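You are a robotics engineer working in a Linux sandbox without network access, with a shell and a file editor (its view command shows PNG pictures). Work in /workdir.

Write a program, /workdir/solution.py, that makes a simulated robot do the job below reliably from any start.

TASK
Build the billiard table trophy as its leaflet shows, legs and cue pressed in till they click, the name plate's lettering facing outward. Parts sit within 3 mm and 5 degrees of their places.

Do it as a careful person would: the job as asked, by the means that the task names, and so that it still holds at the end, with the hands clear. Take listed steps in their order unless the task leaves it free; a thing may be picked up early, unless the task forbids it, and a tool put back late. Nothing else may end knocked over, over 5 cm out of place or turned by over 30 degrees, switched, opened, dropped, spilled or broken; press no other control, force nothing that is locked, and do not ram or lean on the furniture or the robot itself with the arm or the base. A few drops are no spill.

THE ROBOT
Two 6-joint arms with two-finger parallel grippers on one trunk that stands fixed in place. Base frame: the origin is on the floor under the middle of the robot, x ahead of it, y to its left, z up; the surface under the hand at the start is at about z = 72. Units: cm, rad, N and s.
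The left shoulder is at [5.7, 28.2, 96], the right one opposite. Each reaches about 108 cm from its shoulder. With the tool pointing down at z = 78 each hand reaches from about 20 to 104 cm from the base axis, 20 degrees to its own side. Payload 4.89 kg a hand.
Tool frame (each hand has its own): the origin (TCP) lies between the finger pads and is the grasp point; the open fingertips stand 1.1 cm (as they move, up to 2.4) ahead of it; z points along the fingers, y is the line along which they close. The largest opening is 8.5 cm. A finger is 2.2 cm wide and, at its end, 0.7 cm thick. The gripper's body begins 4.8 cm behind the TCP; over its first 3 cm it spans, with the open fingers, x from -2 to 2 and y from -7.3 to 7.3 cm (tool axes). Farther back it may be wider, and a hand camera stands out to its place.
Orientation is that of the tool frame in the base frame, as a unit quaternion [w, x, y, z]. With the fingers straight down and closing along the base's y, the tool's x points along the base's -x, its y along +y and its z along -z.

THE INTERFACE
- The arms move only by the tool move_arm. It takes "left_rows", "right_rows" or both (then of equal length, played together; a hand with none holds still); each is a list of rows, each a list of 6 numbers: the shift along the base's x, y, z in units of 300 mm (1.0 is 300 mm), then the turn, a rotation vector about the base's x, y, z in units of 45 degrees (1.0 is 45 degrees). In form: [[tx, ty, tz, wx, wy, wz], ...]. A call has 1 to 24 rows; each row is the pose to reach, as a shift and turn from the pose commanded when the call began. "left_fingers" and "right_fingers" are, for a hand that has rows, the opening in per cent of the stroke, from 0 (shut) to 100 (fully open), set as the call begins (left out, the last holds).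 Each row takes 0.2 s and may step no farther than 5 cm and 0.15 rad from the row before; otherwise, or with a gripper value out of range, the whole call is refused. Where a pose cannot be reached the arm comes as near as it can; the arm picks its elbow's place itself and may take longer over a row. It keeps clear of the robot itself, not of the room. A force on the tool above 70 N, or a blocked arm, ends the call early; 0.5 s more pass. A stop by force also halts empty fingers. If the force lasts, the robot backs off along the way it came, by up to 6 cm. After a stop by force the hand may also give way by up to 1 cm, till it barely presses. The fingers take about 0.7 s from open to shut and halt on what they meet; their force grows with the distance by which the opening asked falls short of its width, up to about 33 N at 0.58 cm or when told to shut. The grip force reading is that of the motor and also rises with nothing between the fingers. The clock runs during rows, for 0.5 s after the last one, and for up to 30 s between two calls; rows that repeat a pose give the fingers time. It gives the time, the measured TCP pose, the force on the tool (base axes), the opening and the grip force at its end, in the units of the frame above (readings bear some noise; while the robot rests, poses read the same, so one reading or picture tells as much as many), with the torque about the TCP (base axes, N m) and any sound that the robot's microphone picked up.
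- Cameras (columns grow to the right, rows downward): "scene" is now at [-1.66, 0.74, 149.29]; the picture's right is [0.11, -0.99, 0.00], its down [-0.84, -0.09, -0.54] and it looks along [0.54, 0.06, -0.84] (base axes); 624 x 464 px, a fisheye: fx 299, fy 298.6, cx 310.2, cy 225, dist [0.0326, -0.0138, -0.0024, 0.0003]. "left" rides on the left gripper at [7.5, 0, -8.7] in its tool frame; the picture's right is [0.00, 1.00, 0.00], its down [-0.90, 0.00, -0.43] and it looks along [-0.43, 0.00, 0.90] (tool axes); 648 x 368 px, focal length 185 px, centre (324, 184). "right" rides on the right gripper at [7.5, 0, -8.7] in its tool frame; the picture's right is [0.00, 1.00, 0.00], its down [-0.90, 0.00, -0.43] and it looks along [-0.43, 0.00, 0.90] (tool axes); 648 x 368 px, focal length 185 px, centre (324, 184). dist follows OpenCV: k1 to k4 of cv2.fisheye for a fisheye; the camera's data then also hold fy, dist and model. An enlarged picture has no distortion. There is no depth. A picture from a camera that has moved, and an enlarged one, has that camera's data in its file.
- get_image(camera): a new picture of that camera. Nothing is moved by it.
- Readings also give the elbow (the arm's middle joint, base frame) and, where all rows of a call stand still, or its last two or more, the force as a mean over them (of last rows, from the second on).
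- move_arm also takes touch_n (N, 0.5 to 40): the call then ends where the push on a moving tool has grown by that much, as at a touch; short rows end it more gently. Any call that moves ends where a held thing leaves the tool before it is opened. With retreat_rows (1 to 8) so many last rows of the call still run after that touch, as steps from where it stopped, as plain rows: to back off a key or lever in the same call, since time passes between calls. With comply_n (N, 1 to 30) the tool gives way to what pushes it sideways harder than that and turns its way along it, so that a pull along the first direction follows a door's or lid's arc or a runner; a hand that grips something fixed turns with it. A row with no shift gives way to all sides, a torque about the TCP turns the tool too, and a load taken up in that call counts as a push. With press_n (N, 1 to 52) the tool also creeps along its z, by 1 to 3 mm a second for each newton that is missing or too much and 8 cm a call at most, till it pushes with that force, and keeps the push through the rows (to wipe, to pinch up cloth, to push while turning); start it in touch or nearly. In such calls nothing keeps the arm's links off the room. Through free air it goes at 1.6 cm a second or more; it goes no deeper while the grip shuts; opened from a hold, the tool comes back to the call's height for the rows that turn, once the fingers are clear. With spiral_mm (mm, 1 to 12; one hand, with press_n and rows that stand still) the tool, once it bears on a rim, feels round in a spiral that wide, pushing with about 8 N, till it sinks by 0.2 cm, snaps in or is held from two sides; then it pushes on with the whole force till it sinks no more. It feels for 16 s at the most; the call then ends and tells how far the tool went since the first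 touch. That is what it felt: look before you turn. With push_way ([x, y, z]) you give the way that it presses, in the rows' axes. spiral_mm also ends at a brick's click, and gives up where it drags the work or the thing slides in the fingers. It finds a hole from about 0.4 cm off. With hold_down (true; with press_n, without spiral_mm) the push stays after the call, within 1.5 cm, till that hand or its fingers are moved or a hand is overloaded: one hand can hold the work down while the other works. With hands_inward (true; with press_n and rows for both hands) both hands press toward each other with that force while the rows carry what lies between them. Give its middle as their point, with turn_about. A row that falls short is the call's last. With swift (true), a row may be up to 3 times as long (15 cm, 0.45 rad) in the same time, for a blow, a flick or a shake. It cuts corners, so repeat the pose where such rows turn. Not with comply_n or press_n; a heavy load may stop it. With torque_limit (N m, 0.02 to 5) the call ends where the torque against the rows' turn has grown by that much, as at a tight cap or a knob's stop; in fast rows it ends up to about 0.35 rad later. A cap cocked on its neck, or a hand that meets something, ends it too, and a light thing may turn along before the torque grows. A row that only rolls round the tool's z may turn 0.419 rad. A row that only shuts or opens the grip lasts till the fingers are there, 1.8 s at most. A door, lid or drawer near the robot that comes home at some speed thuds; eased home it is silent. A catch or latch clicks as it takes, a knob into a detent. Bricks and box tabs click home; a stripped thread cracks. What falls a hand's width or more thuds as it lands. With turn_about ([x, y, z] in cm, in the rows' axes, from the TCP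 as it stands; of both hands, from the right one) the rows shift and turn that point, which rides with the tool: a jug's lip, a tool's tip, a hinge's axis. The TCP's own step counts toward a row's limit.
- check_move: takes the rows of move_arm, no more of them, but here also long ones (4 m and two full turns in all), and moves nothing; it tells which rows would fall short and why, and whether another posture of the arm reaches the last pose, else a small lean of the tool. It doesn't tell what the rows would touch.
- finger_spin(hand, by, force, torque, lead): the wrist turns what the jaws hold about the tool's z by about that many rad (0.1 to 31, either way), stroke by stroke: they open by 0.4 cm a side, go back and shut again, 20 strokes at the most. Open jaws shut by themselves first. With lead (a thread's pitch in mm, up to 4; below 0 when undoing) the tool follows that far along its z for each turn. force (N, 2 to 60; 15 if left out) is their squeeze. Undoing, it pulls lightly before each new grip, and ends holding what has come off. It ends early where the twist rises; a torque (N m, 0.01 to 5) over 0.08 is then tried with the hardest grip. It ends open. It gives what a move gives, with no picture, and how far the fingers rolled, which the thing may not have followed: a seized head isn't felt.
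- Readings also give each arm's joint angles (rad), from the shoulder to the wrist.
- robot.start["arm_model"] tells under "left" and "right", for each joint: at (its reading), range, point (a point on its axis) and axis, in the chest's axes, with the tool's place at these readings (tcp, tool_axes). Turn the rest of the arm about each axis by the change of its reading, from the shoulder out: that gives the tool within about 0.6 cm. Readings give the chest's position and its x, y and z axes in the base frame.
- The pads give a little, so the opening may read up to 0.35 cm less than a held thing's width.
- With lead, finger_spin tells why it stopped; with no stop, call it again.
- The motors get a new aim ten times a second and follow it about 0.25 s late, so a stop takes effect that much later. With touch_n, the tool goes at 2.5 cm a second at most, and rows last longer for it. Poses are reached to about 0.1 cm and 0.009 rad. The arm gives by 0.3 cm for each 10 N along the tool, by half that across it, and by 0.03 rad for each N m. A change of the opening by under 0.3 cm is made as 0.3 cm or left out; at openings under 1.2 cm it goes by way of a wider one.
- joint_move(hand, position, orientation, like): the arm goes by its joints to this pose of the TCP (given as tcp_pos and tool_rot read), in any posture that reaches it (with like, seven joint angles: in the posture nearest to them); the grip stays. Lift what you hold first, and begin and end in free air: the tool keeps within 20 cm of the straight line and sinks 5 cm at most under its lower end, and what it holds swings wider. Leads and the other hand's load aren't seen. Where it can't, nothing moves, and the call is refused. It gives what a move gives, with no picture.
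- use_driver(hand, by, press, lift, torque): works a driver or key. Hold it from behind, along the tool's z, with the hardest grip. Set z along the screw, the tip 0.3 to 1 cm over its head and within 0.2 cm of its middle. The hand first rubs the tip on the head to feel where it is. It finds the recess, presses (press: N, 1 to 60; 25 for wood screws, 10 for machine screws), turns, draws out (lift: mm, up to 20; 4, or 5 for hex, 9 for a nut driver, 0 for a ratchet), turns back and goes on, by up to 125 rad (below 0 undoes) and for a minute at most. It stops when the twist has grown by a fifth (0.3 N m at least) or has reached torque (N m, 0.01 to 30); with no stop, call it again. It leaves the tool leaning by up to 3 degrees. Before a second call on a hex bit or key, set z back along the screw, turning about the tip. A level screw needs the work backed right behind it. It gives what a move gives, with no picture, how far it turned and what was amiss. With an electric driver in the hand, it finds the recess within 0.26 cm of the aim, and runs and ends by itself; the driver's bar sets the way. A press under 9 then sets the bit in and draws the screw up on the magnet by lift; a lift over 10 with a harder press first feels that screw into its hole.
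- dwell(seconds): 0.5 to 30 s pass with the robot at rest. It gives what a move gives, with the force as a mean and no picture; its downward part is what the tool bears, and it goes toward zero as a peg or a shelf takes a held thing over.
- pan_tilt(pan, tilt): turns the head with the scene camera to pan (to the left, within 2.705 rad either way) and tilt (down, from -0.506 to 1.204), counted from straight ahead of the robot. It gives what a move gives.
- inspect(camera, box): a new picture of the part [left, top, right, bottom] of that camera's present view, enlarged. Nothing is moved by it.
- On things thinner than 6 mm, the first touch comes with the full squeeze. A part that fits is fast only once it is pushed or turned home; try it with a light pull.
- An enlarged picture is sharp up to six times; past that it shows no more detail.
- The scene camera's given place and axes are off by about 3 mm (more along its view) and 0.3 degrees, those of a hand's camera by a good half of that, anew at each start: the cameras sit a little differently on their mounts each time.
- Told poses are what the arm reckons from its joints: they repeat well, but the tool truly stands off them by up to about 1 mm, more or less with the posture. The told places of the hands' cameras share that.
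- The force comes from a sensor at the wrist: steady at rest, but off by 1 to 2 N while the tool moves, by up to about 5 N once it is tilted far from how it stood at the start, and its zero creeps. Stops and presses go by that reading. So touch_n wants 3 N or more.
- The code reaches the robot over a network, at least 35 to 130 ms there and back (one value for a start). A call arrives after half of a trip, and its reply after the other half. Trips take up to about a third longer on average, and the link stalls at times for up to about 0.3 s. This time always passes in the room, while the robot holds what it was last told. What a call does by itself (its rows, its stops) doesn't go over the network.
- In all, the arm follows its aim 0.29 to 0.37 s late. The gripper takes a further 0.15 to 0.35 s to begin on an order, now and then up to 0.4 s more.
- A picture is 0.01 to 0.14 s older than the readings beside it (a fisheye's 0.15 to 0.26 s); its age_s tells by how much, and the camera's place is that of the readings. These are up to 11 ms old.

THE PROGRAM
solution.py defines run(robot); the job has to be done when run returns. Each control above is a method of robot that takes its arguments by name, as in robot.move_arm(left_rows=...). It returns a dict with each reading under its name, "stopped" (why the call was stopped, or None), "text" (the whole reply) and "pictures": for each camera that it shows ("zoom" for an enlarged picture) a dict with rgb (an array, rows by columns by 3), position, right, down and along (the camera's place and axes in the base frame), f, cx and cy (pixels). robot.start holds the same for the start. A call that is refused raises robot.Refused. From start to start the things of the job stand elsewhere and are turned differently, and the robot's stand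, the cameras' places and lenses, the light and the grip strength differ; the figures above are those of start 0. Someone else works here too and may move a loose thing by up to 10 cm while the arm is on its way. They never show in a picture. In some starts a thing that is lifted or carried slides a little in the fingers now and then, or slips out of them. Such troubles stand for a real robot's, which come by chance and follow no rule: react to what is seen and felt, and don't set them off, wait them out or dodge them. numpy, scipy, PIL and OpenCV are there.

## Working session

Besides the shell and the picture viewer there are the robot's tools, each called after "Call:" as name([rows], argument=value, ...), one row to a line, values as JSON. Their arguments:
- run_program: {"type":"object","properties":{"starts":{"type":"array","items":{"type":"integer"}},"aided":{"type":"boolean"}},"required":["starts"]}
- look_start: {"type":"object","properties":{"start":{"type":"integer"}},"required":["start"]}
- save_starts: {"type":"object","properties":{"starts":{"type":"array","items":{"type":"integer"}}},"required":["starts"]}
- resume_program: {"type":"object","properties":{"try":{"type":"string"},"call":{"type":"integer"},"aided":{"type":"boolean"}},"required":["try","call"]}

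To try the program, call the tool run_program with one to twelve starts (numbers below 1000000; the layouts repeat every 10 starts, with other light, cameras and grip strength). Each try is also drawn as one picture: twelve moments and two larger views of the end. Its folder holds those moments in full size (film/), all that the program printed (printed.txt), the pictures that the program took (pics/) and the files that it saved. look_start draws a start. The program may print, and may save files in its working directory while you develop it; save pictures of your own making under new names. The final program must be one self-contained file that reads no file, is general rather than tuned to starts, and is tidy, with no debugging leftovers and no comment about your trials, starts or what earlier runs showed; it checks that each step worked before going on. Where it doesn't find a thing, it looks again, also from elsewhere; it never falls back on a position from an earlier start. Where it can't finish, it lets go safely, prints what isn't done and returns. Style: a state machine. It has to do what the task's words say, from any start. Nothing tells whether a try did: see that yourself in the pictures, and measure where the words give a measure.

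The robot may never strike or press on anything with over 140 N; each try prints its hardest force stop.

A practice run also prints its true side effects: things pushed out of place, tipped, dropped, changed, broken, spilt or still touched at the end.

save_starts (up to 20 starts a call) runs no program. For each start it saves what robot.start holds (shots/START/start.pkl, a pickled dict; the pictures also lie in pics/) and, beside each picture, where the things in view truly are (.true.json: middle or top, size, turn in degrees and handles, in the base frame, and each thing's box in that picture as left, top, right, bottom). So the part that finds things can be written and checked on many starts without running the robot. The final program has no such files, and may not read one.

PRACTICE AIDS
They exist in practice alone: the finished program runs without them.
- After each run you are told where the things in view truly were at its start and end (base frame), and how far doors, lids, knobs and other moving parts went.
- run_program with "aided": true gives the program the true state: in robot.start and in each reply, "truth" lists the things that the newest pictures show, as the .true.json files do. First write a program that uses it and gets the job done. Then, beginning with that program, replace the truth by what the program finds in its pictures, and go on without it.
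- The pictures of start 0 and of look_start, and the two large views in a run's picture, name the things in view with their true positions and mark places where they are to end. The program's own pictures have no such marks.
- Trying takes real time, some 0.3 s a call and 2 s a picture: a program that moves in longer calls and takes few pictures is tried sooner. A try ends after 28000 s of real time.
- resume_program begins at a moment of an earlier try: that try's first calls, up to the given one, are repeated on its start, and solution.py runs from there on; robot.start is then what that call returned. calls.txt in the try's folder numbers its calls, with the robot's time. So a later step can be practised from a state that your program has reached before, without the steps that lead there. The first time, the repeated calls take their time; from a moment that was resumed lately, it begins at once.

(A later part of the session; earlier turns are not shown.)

View /tmp/m.png

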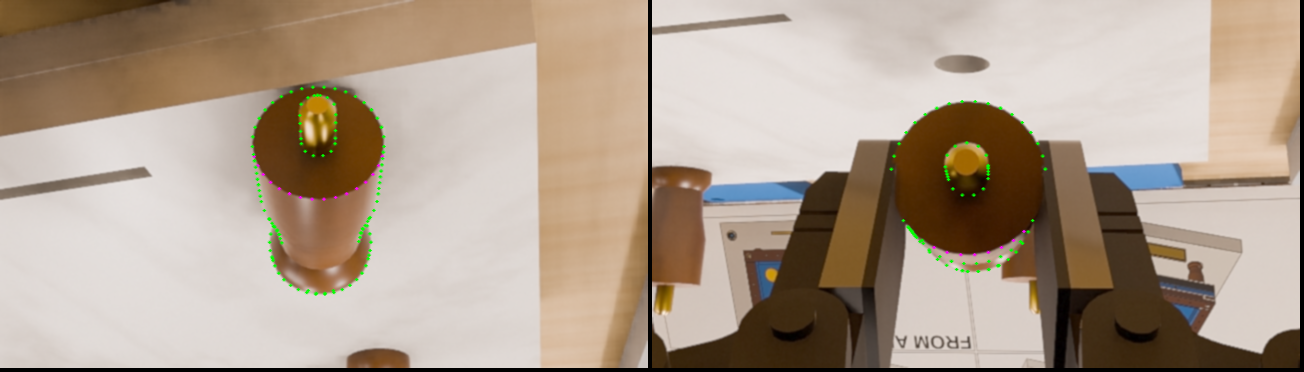

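```bash
cd /workdir; ls; wc -l src/*
```

```text
__pycache__
build.sh
dbg.py
devlib.py
ed.py
exp.py
gmm.py
montage.py
pics
runs
shapefit.py
shots
solution.py
src
start0
t1.py
t10.py
t11.py
t12.py
t13.py
t14.py
t15.py
t2.py
t3.py
t4.py
t5.py
t6.py
t7.py
t8.py
t9.py
t9.sh
train.py
v
xlib.py
   87 src/a_head.py
  334 src/b_shapes.py
  284 src/c_vision.py
  167 src/d_find.py
   79 src/e_world.py
  197 src/f_arm.py
  230 src/g_plan.py
   49 src/h_steps.py
  446 src/i_build.py
 1873 total
```

```bash
cd /workdir; cat src/a_head.py src/b_shapes.py
```

```text
"""Builds the billiard table trophy with two arms.

Lengths are in cm and angles in rad.  A pose is a 4 x 4 matrix.  Every thing on the bench has a
small solid model; the models are found in the pictures by colour and fitted to the edges there,
and the same models tell which grips and paths are free.
"""
from dataclasses import dataclass, field
from enum import Enum, auto
from functools import cached_property, lru_cache
from itertools import product

import cv2
import numpy as np
from scipy.ndimage import maximum_filter1d
from scipy.optimize import least_squares
from scipy.spatial.transform import Rotation

BENCH_Z = 72.0
X, Y, Z = np.eye(3)
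deg = np.radians
CLOCK, KEEP = [0, 0], [0]  # DBG
import time, pickle  # DBG
np.set_printoptions(precision=2, suppress=True, linewidth=200)  # DBG
def note(*a): open('log.txt', 'a').write('%3d %5.1f ' % (CLOCK[1], CLOCK[0]) + ' '.join('%.2f' % x if isinstance(x, (float, np.floating)) else ps(x) if getattr(x, 'shape', 0) == (4, 4) else str(x) for x in a) + '\n')  # DBG
def ps(T): return '(%.2f %.2f %.2f | %.1f %.1f %.1f)' % (*T[:3, 3], *Rotation.from_matrix(T[:3, :3]).as_euler('xyz', degrees=True))  # DBG


# ---------------------------------------------------------------------------- poses

def pose(place=(0, 0, 0), turn=(0, 0, 0)):
    """The pose with this place and this rotation vector."""
    T = np.eye(4)
    T[:3, :3] = Rotation.from_rotvec(turn).as_matrix()
    T[:3, 3] = place
    return T


def flat(x, y, z, yaw=0.0):
    return pose((x, y, z), (0, 0, yaw))


def inv(T):
    out = np.eye(4)
    out[:3, :3] = T[:3, :3].T
    out[:3, 3] = -T[:3, :3].T @ T[:3, 3]
    return out


def carry(T, points):
    return np.asarray(points, float) @ T[:3, :3].T + T[:3, 3]


def turn_of(T):
    return Rotation.from_matrix(T[:3, :3]).as_rotvec()


def yaw_of(T):
    return np.arctan2(T[1, 0], T[0, 0])


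def shifted(T, shift):
    return pose(shift) @ T


def raised(T, height):
    return shifted(T, height * Z)


def unit(v):
    v = np.asarray(v, float)
    return v / np.maximum(np.linalg.norm(v, axis=-1, keepdims=True), 1e-9)


def dot(a, b):
    return np.einsum('...k,...k->...', a, b)


def gap_between(A, B):
    """Distance and angle between two poses."""
    return np.linalg.norm(A[:3, 3] - B[:3, 3]), np.linalg.norm(turn_of(A @ inv(B)))


def frange(low, high, step):
    """Evenly spread values from low to high, no farther apart than step."""
    return np.linspace(low, high, int(np.ceil(abs(high - low) / step - 1e-9)) + 1)


# ---------------------------------------------------------------------------- solid models

BENCH, BLUE, WOOD, BLACK, BRASS, PALE, RED, IVORY, GREEN = range(9)
BOX, ROUND, SPHERE = range(3)


class Solids:
    """Boxes, cylinders and spheres, kept in arrays for distances and lines of sight."""

    def __init__(self, poses=(), halves=(), kinds=()):
        self.poses = np.reshape(poses, (-1, 4, 4))
        self.halves = np.reshape(halves, (-1, 3))
        self.kinds = np.asarray(kinds, int)

    def __add__(self, other):
        return Solids(np.concatenate([self.poses, other.poses]), np.vstack([self.halves, other.halves]),
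                      np.concatenate([self.kinds, other.kinds]))

    def at(self, T):
        return Solids(T @ self.poses, self.halves, self.kinds)

    def only(self, keep):
        return Solids(self.poses[keep], self.halves[keep], self.kinds[keep])

    def local(self, points):
        return (points[None] - self.poses[:, None, :3, 3]) @ self.poses[:, :3, :3]

    def distances(self, points):
        """Signed distance of each point (columns) from each solid (rows)."""
        q = np.abs(self.local(points))
        turned, ball = self.kinds == ROUND, self.kinds == SPHERE
        q[turned, :, 0], q[turned, :, 1] = np.hypot(q[turned, :, 0], q[turned, :, 1]), -99
        q[ball, :, 0], q[ball, :, 1:] = np.linalg.norm(q[ball], axis=2), -99
        q -= self.halves[:, None]
        inside = np.minimum(np.maximum(np.maximum(q[..., 0], q[..., 1]), q[..., 2]), 0)
        np.maximum(q, 0, out=q)
        return np.sqrt(dot(q, q)) + inside

    @cached_property
    def bounds(self):
        extent = np.einsum('nij,nj->ni', np.abs(self.poses[:, :3, :3]), self.halves)
        return self.poses[:, :3, 3] - extent, self.poses[:, :3, 3] + extent

    def clearance(self, balls, most=2.0):
        """The least room between the solids and the balls (rows of middle and radius), up to most."""
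        points, reach = balls[:, :3], balls[:, 3:] + most
        low, high = self.bounds
        some = np.flatnonzero(np.all((low < (points + reach).max(0)) & (high > (points - reach).min(0)), axis=1))
        close = np.ones((len(some), len(points)), bool)
        for k in range(3):
            close &= (low[some, k, None] < points[:, k] + reach[:, 0]) & (high[some, k, None] > points[:, k] - reach[:, 0])
        if not close.any():
            return most
        balls = balls[close.any(0)]
        return min(most, (self.only(some[close.any(1)]).distances(balls[:, :3]) - balls[:, 3]).min())

    def near(self, point, reach):
        return self.only(self.distances(np.array([point]))[:, 0] < reach)

    def hide(self, points, eye, shrink=0.05):
        """Which of the points are hidden from the eye."""
        start = self.local(points)
        ray = self.local(eye[None]) - start + 1e-9
        half = self.halves[:, None] - shrink
        a, b = (-half - start) / ray, (half - start) / ray
        enter, leave = np.minimum(a, b).max(2), np.maximum(a, b).min(2)
        for kind, axes in ((ROUND, 2), (SPHERE, 3)):
            k = self.kinds == kind
            s, r = start[k, :, :axes], ray[k, :, :axes]
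            middle = -dot(s, r) / dot(r, r)
            chord = middle ** 2 - (dot(s, s) - half[k, :, 0] ** 2) / dot(r, r)
            chord = np.sign(chord) * np.sqrt(np.abs(chord))
            enter[k], leave[k] = np.maximum(enter[k], middle - chord), np.minimum(leave[k], middle + chord)
        return (np.maximum(enter, 0) < np.minimum(leave, 1)).any(0)


class Shape:
    """A thing's model: its solids, the edges that a camera can see, and points of its skin.

    A row of `edges` holds a point, the edge's direction, the normals of the two faces that meet
    there and their colour.  A row of `skin` holds a point, its normal and its colour.
    """

    def __init__(self, spacing=0.3):
        self.spacing = spacing
        self.solids = Solids()
        self.edges = np.zeros((0, 13))
        self.skin = np.zeros((0, 7))
        self.cones = np.zeros((0, 6))
        self.radius = None

    @staticmethod
    def rows(points, *columns):
        return np.hstack([points] + [np.broadcast_to(c, (len(points), np.shape(c)[-1])) for c in columns])

    def add_edges(self, points, along, normal_a, normal_b, colour):
        self.edges = np.vstack([self.edges, self.rows(points, along, normal_a, normal_b, [colour])])

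    def add_skin(self, points, normal, colour):
        self.skin = np.vstack([self.skin, self.rows(points, normal, [colour])])

    def middles(self, half, step):
        count = max(1, int(round(2 * half / step)))
        return ((np.arange(count) + 0.5) / count * 2 - 1) * half

    def box(self, xs, ys, zs, colour, frame=np.eye(4), solid=True):
        low, high = np.transpose([xs, ys, zs])
        T, half = frame @ pose((low + high) / 2), (high - low) / 2
        axes, middle = T[:3, :3].T, T[:3, 3]
        for i, j, k in ((0, 1, 2), (1, 2, 0), (2, 0, 1)):
            line = middle + self.middles(half[i], self.spacing)[:, None] * axes[i]
            for a in (-1, 1):
                for b in (-1, 1):
                    points = line + a * half[j] * axes[j] + b * half[k] * axes[k]
                    self.add_edges(points, axes[i], a * axes[j], b * axes[k], colour)
            u, v = np.meshgrid(self.middles(half[j], 2 * self.spacing), self.middles(half[k], 2 * self.spacing))
            face = middle + u.reshape(-1, 1) * axes[j] + v.reshape(-1, 1) * axes[k]
            for a in (-1, 1):
                self.add_skin(face + a * half[i] * axes[i], a * axes[i], colour)
        if solid:
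            self.solids += Solids(T, half, [BOX])
        return self

    def ring(self, radius):
        angles = self.middles(np.pi, min(0.55, self.spacing / radius))
        return np.column_stack([np.cos(angles), np.sin(angles), 0 * angles])

    def lathe(self, x, y, profile, colour):
        """A turned body on an upright axis; the profile lists (z, radius) from below."""
        foot = np.array([x, y, 0.0])
        slopes = [(r1 - r0) / (z1 - z0) for (z0, r0), (z1, r1) in zip(profile, profile[1:])]
        for i, (z, r) in enumerate(profile):
            out = self.ring(r)
            below = unit(out - slopes[i - 1] * Z) if i else -Z + 0 * out
            above = unit(out - slopes[i] * Z) if i < len(slopes) else Z + 0 * out
            if above[0, 2] > below[0, 2]:
                self.add_edges(foot + z * Z + r * out, np.cross(Z, out), below, above, colour)
        for (z0, r0), (z1, r1), slope in zip(profile, profile[1:], slopes):
            for z in (z0 + z1) / 2 + self.middles((z1 - z0) / 2, self.spacing):
                r = r0 + slope * (z - z0)
                out = self.ring(r)[::2]
                self.cones = np.vstack([self.cones, (x, y, z, r, slope, colour)])
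                self.add_skin(foot + z * Z + r * out, unit(out - slope * Z), colour)
            count = int(abs(r1 - r0) / 0.16) + 1
            for share in (np.arange(count) + 0.5) / count:
                r = r0 + (r1 - r0) * share
                self.solids += Solids(pose((x, y, z0 + (z1 - z0) * share)), (r, r, (z1 - z0) / 2 / count), [ROUND])
        return self

    def spot(self, x, y, z, radius, colour):
        """A hole or a dot in a face of this colour that looks up."""
        out, middle = self.ring(radius), np.array([x, y, z])
        self.add_edges(middle + radius * out, np.cross(Z, out), Z, Z - 0.01 * out, colour)
        self.skin = self.skin[np.linalg.norm(self.skin[:, :3] - middle, axis=1) > radius + 0.1]
        return self

    def slot(self, y, z, half_length, half_width, colour):
        line = np.array([0, y, z]) + self.middles(half_length, self.spacing)[:, None] * X
        for side in (-1, 1):
            self.add_edges(line + side * half_width * Y, X, Z, Z - 0.01 * side * Y, colour)
            self.add_edges(np.array([[side * half_length, y, z]]), Y, Z, Z - 0.01 * side * X, colour)
        self.skin = self.skin[np.linalg.norm(self.skin[:, None, :3] - line, axis=2).min(1) > half_width + 0.1]
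        return self

    def sphere(self, radius, colour):
        self.radius, self.colour = radius, colour
        self.solids += Solids(np.eye(4), [radius] * 3, [SPHERE])
        for z in self.middles(1, 0.25):
            out = self.ring(1)[::2] * np.sqrt(1 - z * z) + z * Z
            self.add_skin(radius * out, out, colour)
        return self

    def add(self, other, T):
        """Takes in another model, standing upright at this pose."""
        for name, ways in (('edges', (3, 6, 9)), ('skin', (3,)), ('cones', ())):
            rows = getattr(other, name).copy()
            rows[:, :3] = carry(T, rows[:, :3])
            for k in ways:
                rows[:, k:k + 3] = rows[:, k:k + 3] @ T[:3, :3].T
            setattr(self, name, np.vstack([getattr(self, name), rows]))
        self.solids += other.solids.at(T)
        return self

    def done(self):
        """Drops the edges and skin that lie in seams."""
        point, a, b = self.edges[:, :3], self.edges[:, 6:9], self.edges[:, 9:12]
        boxes = self.solids.only(self.solids.kinds == BOX)
        if len(boxes.kinds):
            seam = [boxes.distances(point + 0.05 * side).min(0) < -0.01 for side in (a - b, b - a, a + b)]
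            self.edges = self.edges[~np.any(seam, 0)]
            self.skin = self.skin[boxes.distances(self.skin[:, :3] + 0.05 * self.skin[:, 3:6]).min(0) > 0]
        self.points = np.vstack([self.skin[:, :3], self.edges[::2, :3]])
        self.low, self.high = self.points.min(0), self.points.max(0)
        self.middle = (self.low + self.high) / 2
        self.size = np.linalg.norm(self.points - self.middle, axis=1).max()
        return self

    def outline(self, eye):
        """The edges as seen from the eye: rows of point, direction, outward way, colour, weight."""
        if self.radius:
            distance, toward = np.linalg.norm(eye), unit(eye)
            u = unit(np.cross(toward, [0.3, 0.5, 0.1]))
            out = self.ring(2) @ np.array([u, np.cross(toward, u), toward])
            share = self.radius / distance
            points = self.radius * (share * toward + np.sqrt(1 - share ** 2) * out)
            return self.rows(points, np.cross(toward, out), out, [self.colour], [1])
        point, along, a, b, colour = np.split(self.edges, [3, 6, 9, 12], axis=1)
        sight = unit(eye - point)
        face_a, face_b, sharp = dot(a, sight), dot(b, sight), dot(a, b)
        front, back = np.maximum(face_a, face_b), np.minimum(face_a, face_b)
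        marking, crease = sharp > 0.9999, back > 0.05
        weight = np.where(marking, front > 0.2, np.where(crease, 0.3 * (sharp < 0.5), front > 0.0))
        outward = np.where(marking[:, None], unit(b - a), a + b)
        found = [self.rows(point, along, outward, colour, weight[:, None])[weight > 0]]
        x, y, z, r, slope, colour = self.cones.T
        cosine = (r + slope * (eye[2] - z)) / np.hypot(eye[0] - x, eye[1] - y)
        for side in (-1, 1):
            angle = np.arctan2(eye[1] - y, eye[0] - x) + side * np.arccos(np.clip(cosine, -1, 1))
            out = np.column_stack([np.cos(angle), np.sin(angle), 0 * angle])
            points = np.column_stack([x, y, z]) + r[:, None] * out
            rows = self.rows(points, unit(Z + slope[:, None] * out), out, colour[:, None], [1])
            found.append(rows[np.abs(cosine) < 0.98])
        return np.vstack(found)


def pin(top, foot):
    return [(foot, 0.295), (top - 0.15, 0.295), (top, 0.18)]


def both(half):
    return -half, half


def plinth_shape():
    shape = Shape(0.4).box(both(12), both(8.2), (0, PLINTH_TOP), PALE)
    for x, y in LEG_HOLES + [CUE_HOLE]:
        shape.spot(x, y, PLINTH_TOP, 0.6, PALE)
    return shape.slot(SLOT_Y, PLINTH_TOP, 4.05, 0.19, PALE).done()


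def holder_shape():
    shape = Shape(0.4).box(both(7.18), both(13.48), (0, HOLDER_TOP), PALE)
    for x, y in HOLDER_LEG_HOLES + HOLDER_BALL_HOLES:
        shape.spot(x, y, HOLDER_TOP, 0.7, PALE)
    return shape.done()


def leg_shape():
    body = [(1.2, 1.07), (1.56, 1.095), (1.92, 0.835), (2.7, 0.915), (3.65, 1.13), (LEG_SHOULDER, 1.14)]
    shape = Shape(0.2).lathe(0, 0, [(0, 0.455), (0.16, 0.58), (1.2, 0.58)], WOOD).lathe(0, 0, body, WOOD)
    return shape.lathe(0, 0, pin(6.2, LEG_SHOULDER), BRASS).done()


def beam_shape():
    shape = Shape().box(both(8.98), both(0.9), (0, BEAM_TOP), BLACK)
    for side in (-1, 1):
        shape.spot(6.6 * side, 0, BEAM_TOP, 0.36, BLACK).lathe(8.2 * side, 0, pin(3.8, BEAM_TOP), BRASS)
    return shape.lathe(0, 0, pin(2.35, BEAM_TOP), BRASS).done()


def slate_shape(half_width, pin_x, ball_hole):
    shape = Shape().box(both(half_width), both(5.3), (0, 0.9), BLUE).spot(*ball_hole, 0.9, 0.7, BLUE)
    return shape.spot(pin_x, 4.4, 0.9, 0.36, BLUE).spot(pin_x, -4.4, 0.9, 0.36, BLUE).done()


def rail_shape(lower, upper, half_width, cushion, holes, dots):
    """A rail along x with its cushion toward +y."""
    shape = Shape(0.25).box(both(lower), both(half_width), (0, 0.7), WOOD)
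    shape.box(both(upper), both(half_width), (0.7, 1.4), WOOD)
    shape.box(both(cushion), (half_width, half_width + 0.4), (0.35, 1.27), BLUE)
    for x in both(holes):
        shape.spot(x, 0, 1.4 if upper > lower else 0.7, 0.36, WOOD)
    for x in dots:
        shape.spot(x, 0, 1.4, 0.12, WOOD)
    return shape.done()


def cue_shape():
    shape = Shape().lathe(0, 0, [(0, 0.455), (0.16, 0.58), (1.2, 0.58)], BRASS).lathe(0, 0, [(1.2, 0.71), (1.45, 0.71)], BRASS)
    shape.lathe(0, 0, [(1.45, 0.55), (6.65, 0.505)], RED).lathe(0, 0, [(6.65, 0.505), (13.6, 0.25)], BENCH)
    return shape.lathe(0, 0, [(13.6, 0.25), (14.1, 0.25)], PALE).lathe(0, 0, [(14.1, 0.24), (14.3, 0.24)], BLUE).done()


def bead_shape(colour):
    return Shape().lathe(0, 0, [(0, 1.4), (0.45, 1.77), (1.35, 1.77), (1.8, 1.4)], colour).spot(0, 0, 1.8, 0.45, colour).done()


def bar_shape():
    shape = Shape(0.5).box(both(9.47), both(2.89), (0, 1.42), WOOD)
    for x in (-6.1, 0, 6.1):
        shape.spot(x, 0, 1.42, 0.36, WOOD)
    return shape.done()


def abacus_shape():
    shape = Shape(0.6).box(both(12), both(4.5), (0, 0.8), PALE).box(both(9.4), both(2.9), (0.8, 2.2), WOOD)
    for x in (-6.1, 0, 6.1):
        shape.lathe(x, 0, [(2.2, 0.35), (19, 0.35)], BENCH)
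    return shape.done()


PLINTH_TOP, HOLDER_TOP, LEG_SHOULDER, BEAM_TOP = 2.6, 1.8, 5.2, 1.6
LEG_HOLES = [(-6.6, 5.8), (6.6, 5.8), (-6.6, -3.0), (6.6, -3.0)]
CUE_HOLE, SLOT_Y = (10.4, -6.2), -6.4
HOLDER_LEG_HOLES = [(-3, -11), (3, -11), (-3, -5), (3, -5)]
HOLDER_BALL_HOLES = [(-5.2, 1), (0, 1), (5.2, 1)]

BALLS = ('white ball', 'red ball', 'yellow ball')
TURNED = ('leg', 'cue')
SHAPES = {
    'plinth': plinth_shape(),
    'holder': holder_shape(),
    'leg': leg_shape(),
    'beam': beam_shape(),
    'middle slate': slate_shape(2.88, 0, (0, 0)),
    'end slate': slate_shape(2.98, 2.2, (-1.0, -1.4)),
    'short rail': rail_shape(5.29, 3.39, 0.78, 2.99, 4.4, 1.7 * np.arange(-1, 2)),
    'long rail': rail_shape(7.29, 8.99, 0.88, 6.83, 8.2, 1.8 * np.arange(-3, 4)),
    'white ball': Shape().sphere(1.1, IVORY).done(),
    'red ball': Shape().sphere(1.1, RED).done(),
    'yellow ball': Shape().sphere(1.1, BRASS).done(),
    'plate': Shape(0.25).box(both(4), both(0.15), (0, 3.8), BRASS).done(),
    'cue': cue_shape(),
    'leaflet': Shape(1.0).box(both(21), (0, 0.3), (0, 29.7), PALE, pose((0, 0, 0.2), (-deg(30), 0, 0))).done(),
    'score board': Shape(0.6).box(both(9.0), both(2.4), (0, 1.95), PALE).box(both(7.7), both(0.2), (1.95, 16.3), GREEN).done(),
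    'abacus': abacus_shape(),
    'bar': bar_shape(),
    'nut': Shape().lathe(0, 0, [(0, 1.39), (1, 1.39)], BRASS).spot(0, 0, 1, 0.35, BRASS).done(),
    'white bead': bead_shape(IVORY),
    'red bead': bead_shape(RED),
    'yellow bead': bead_shape(BRASS),
}
```

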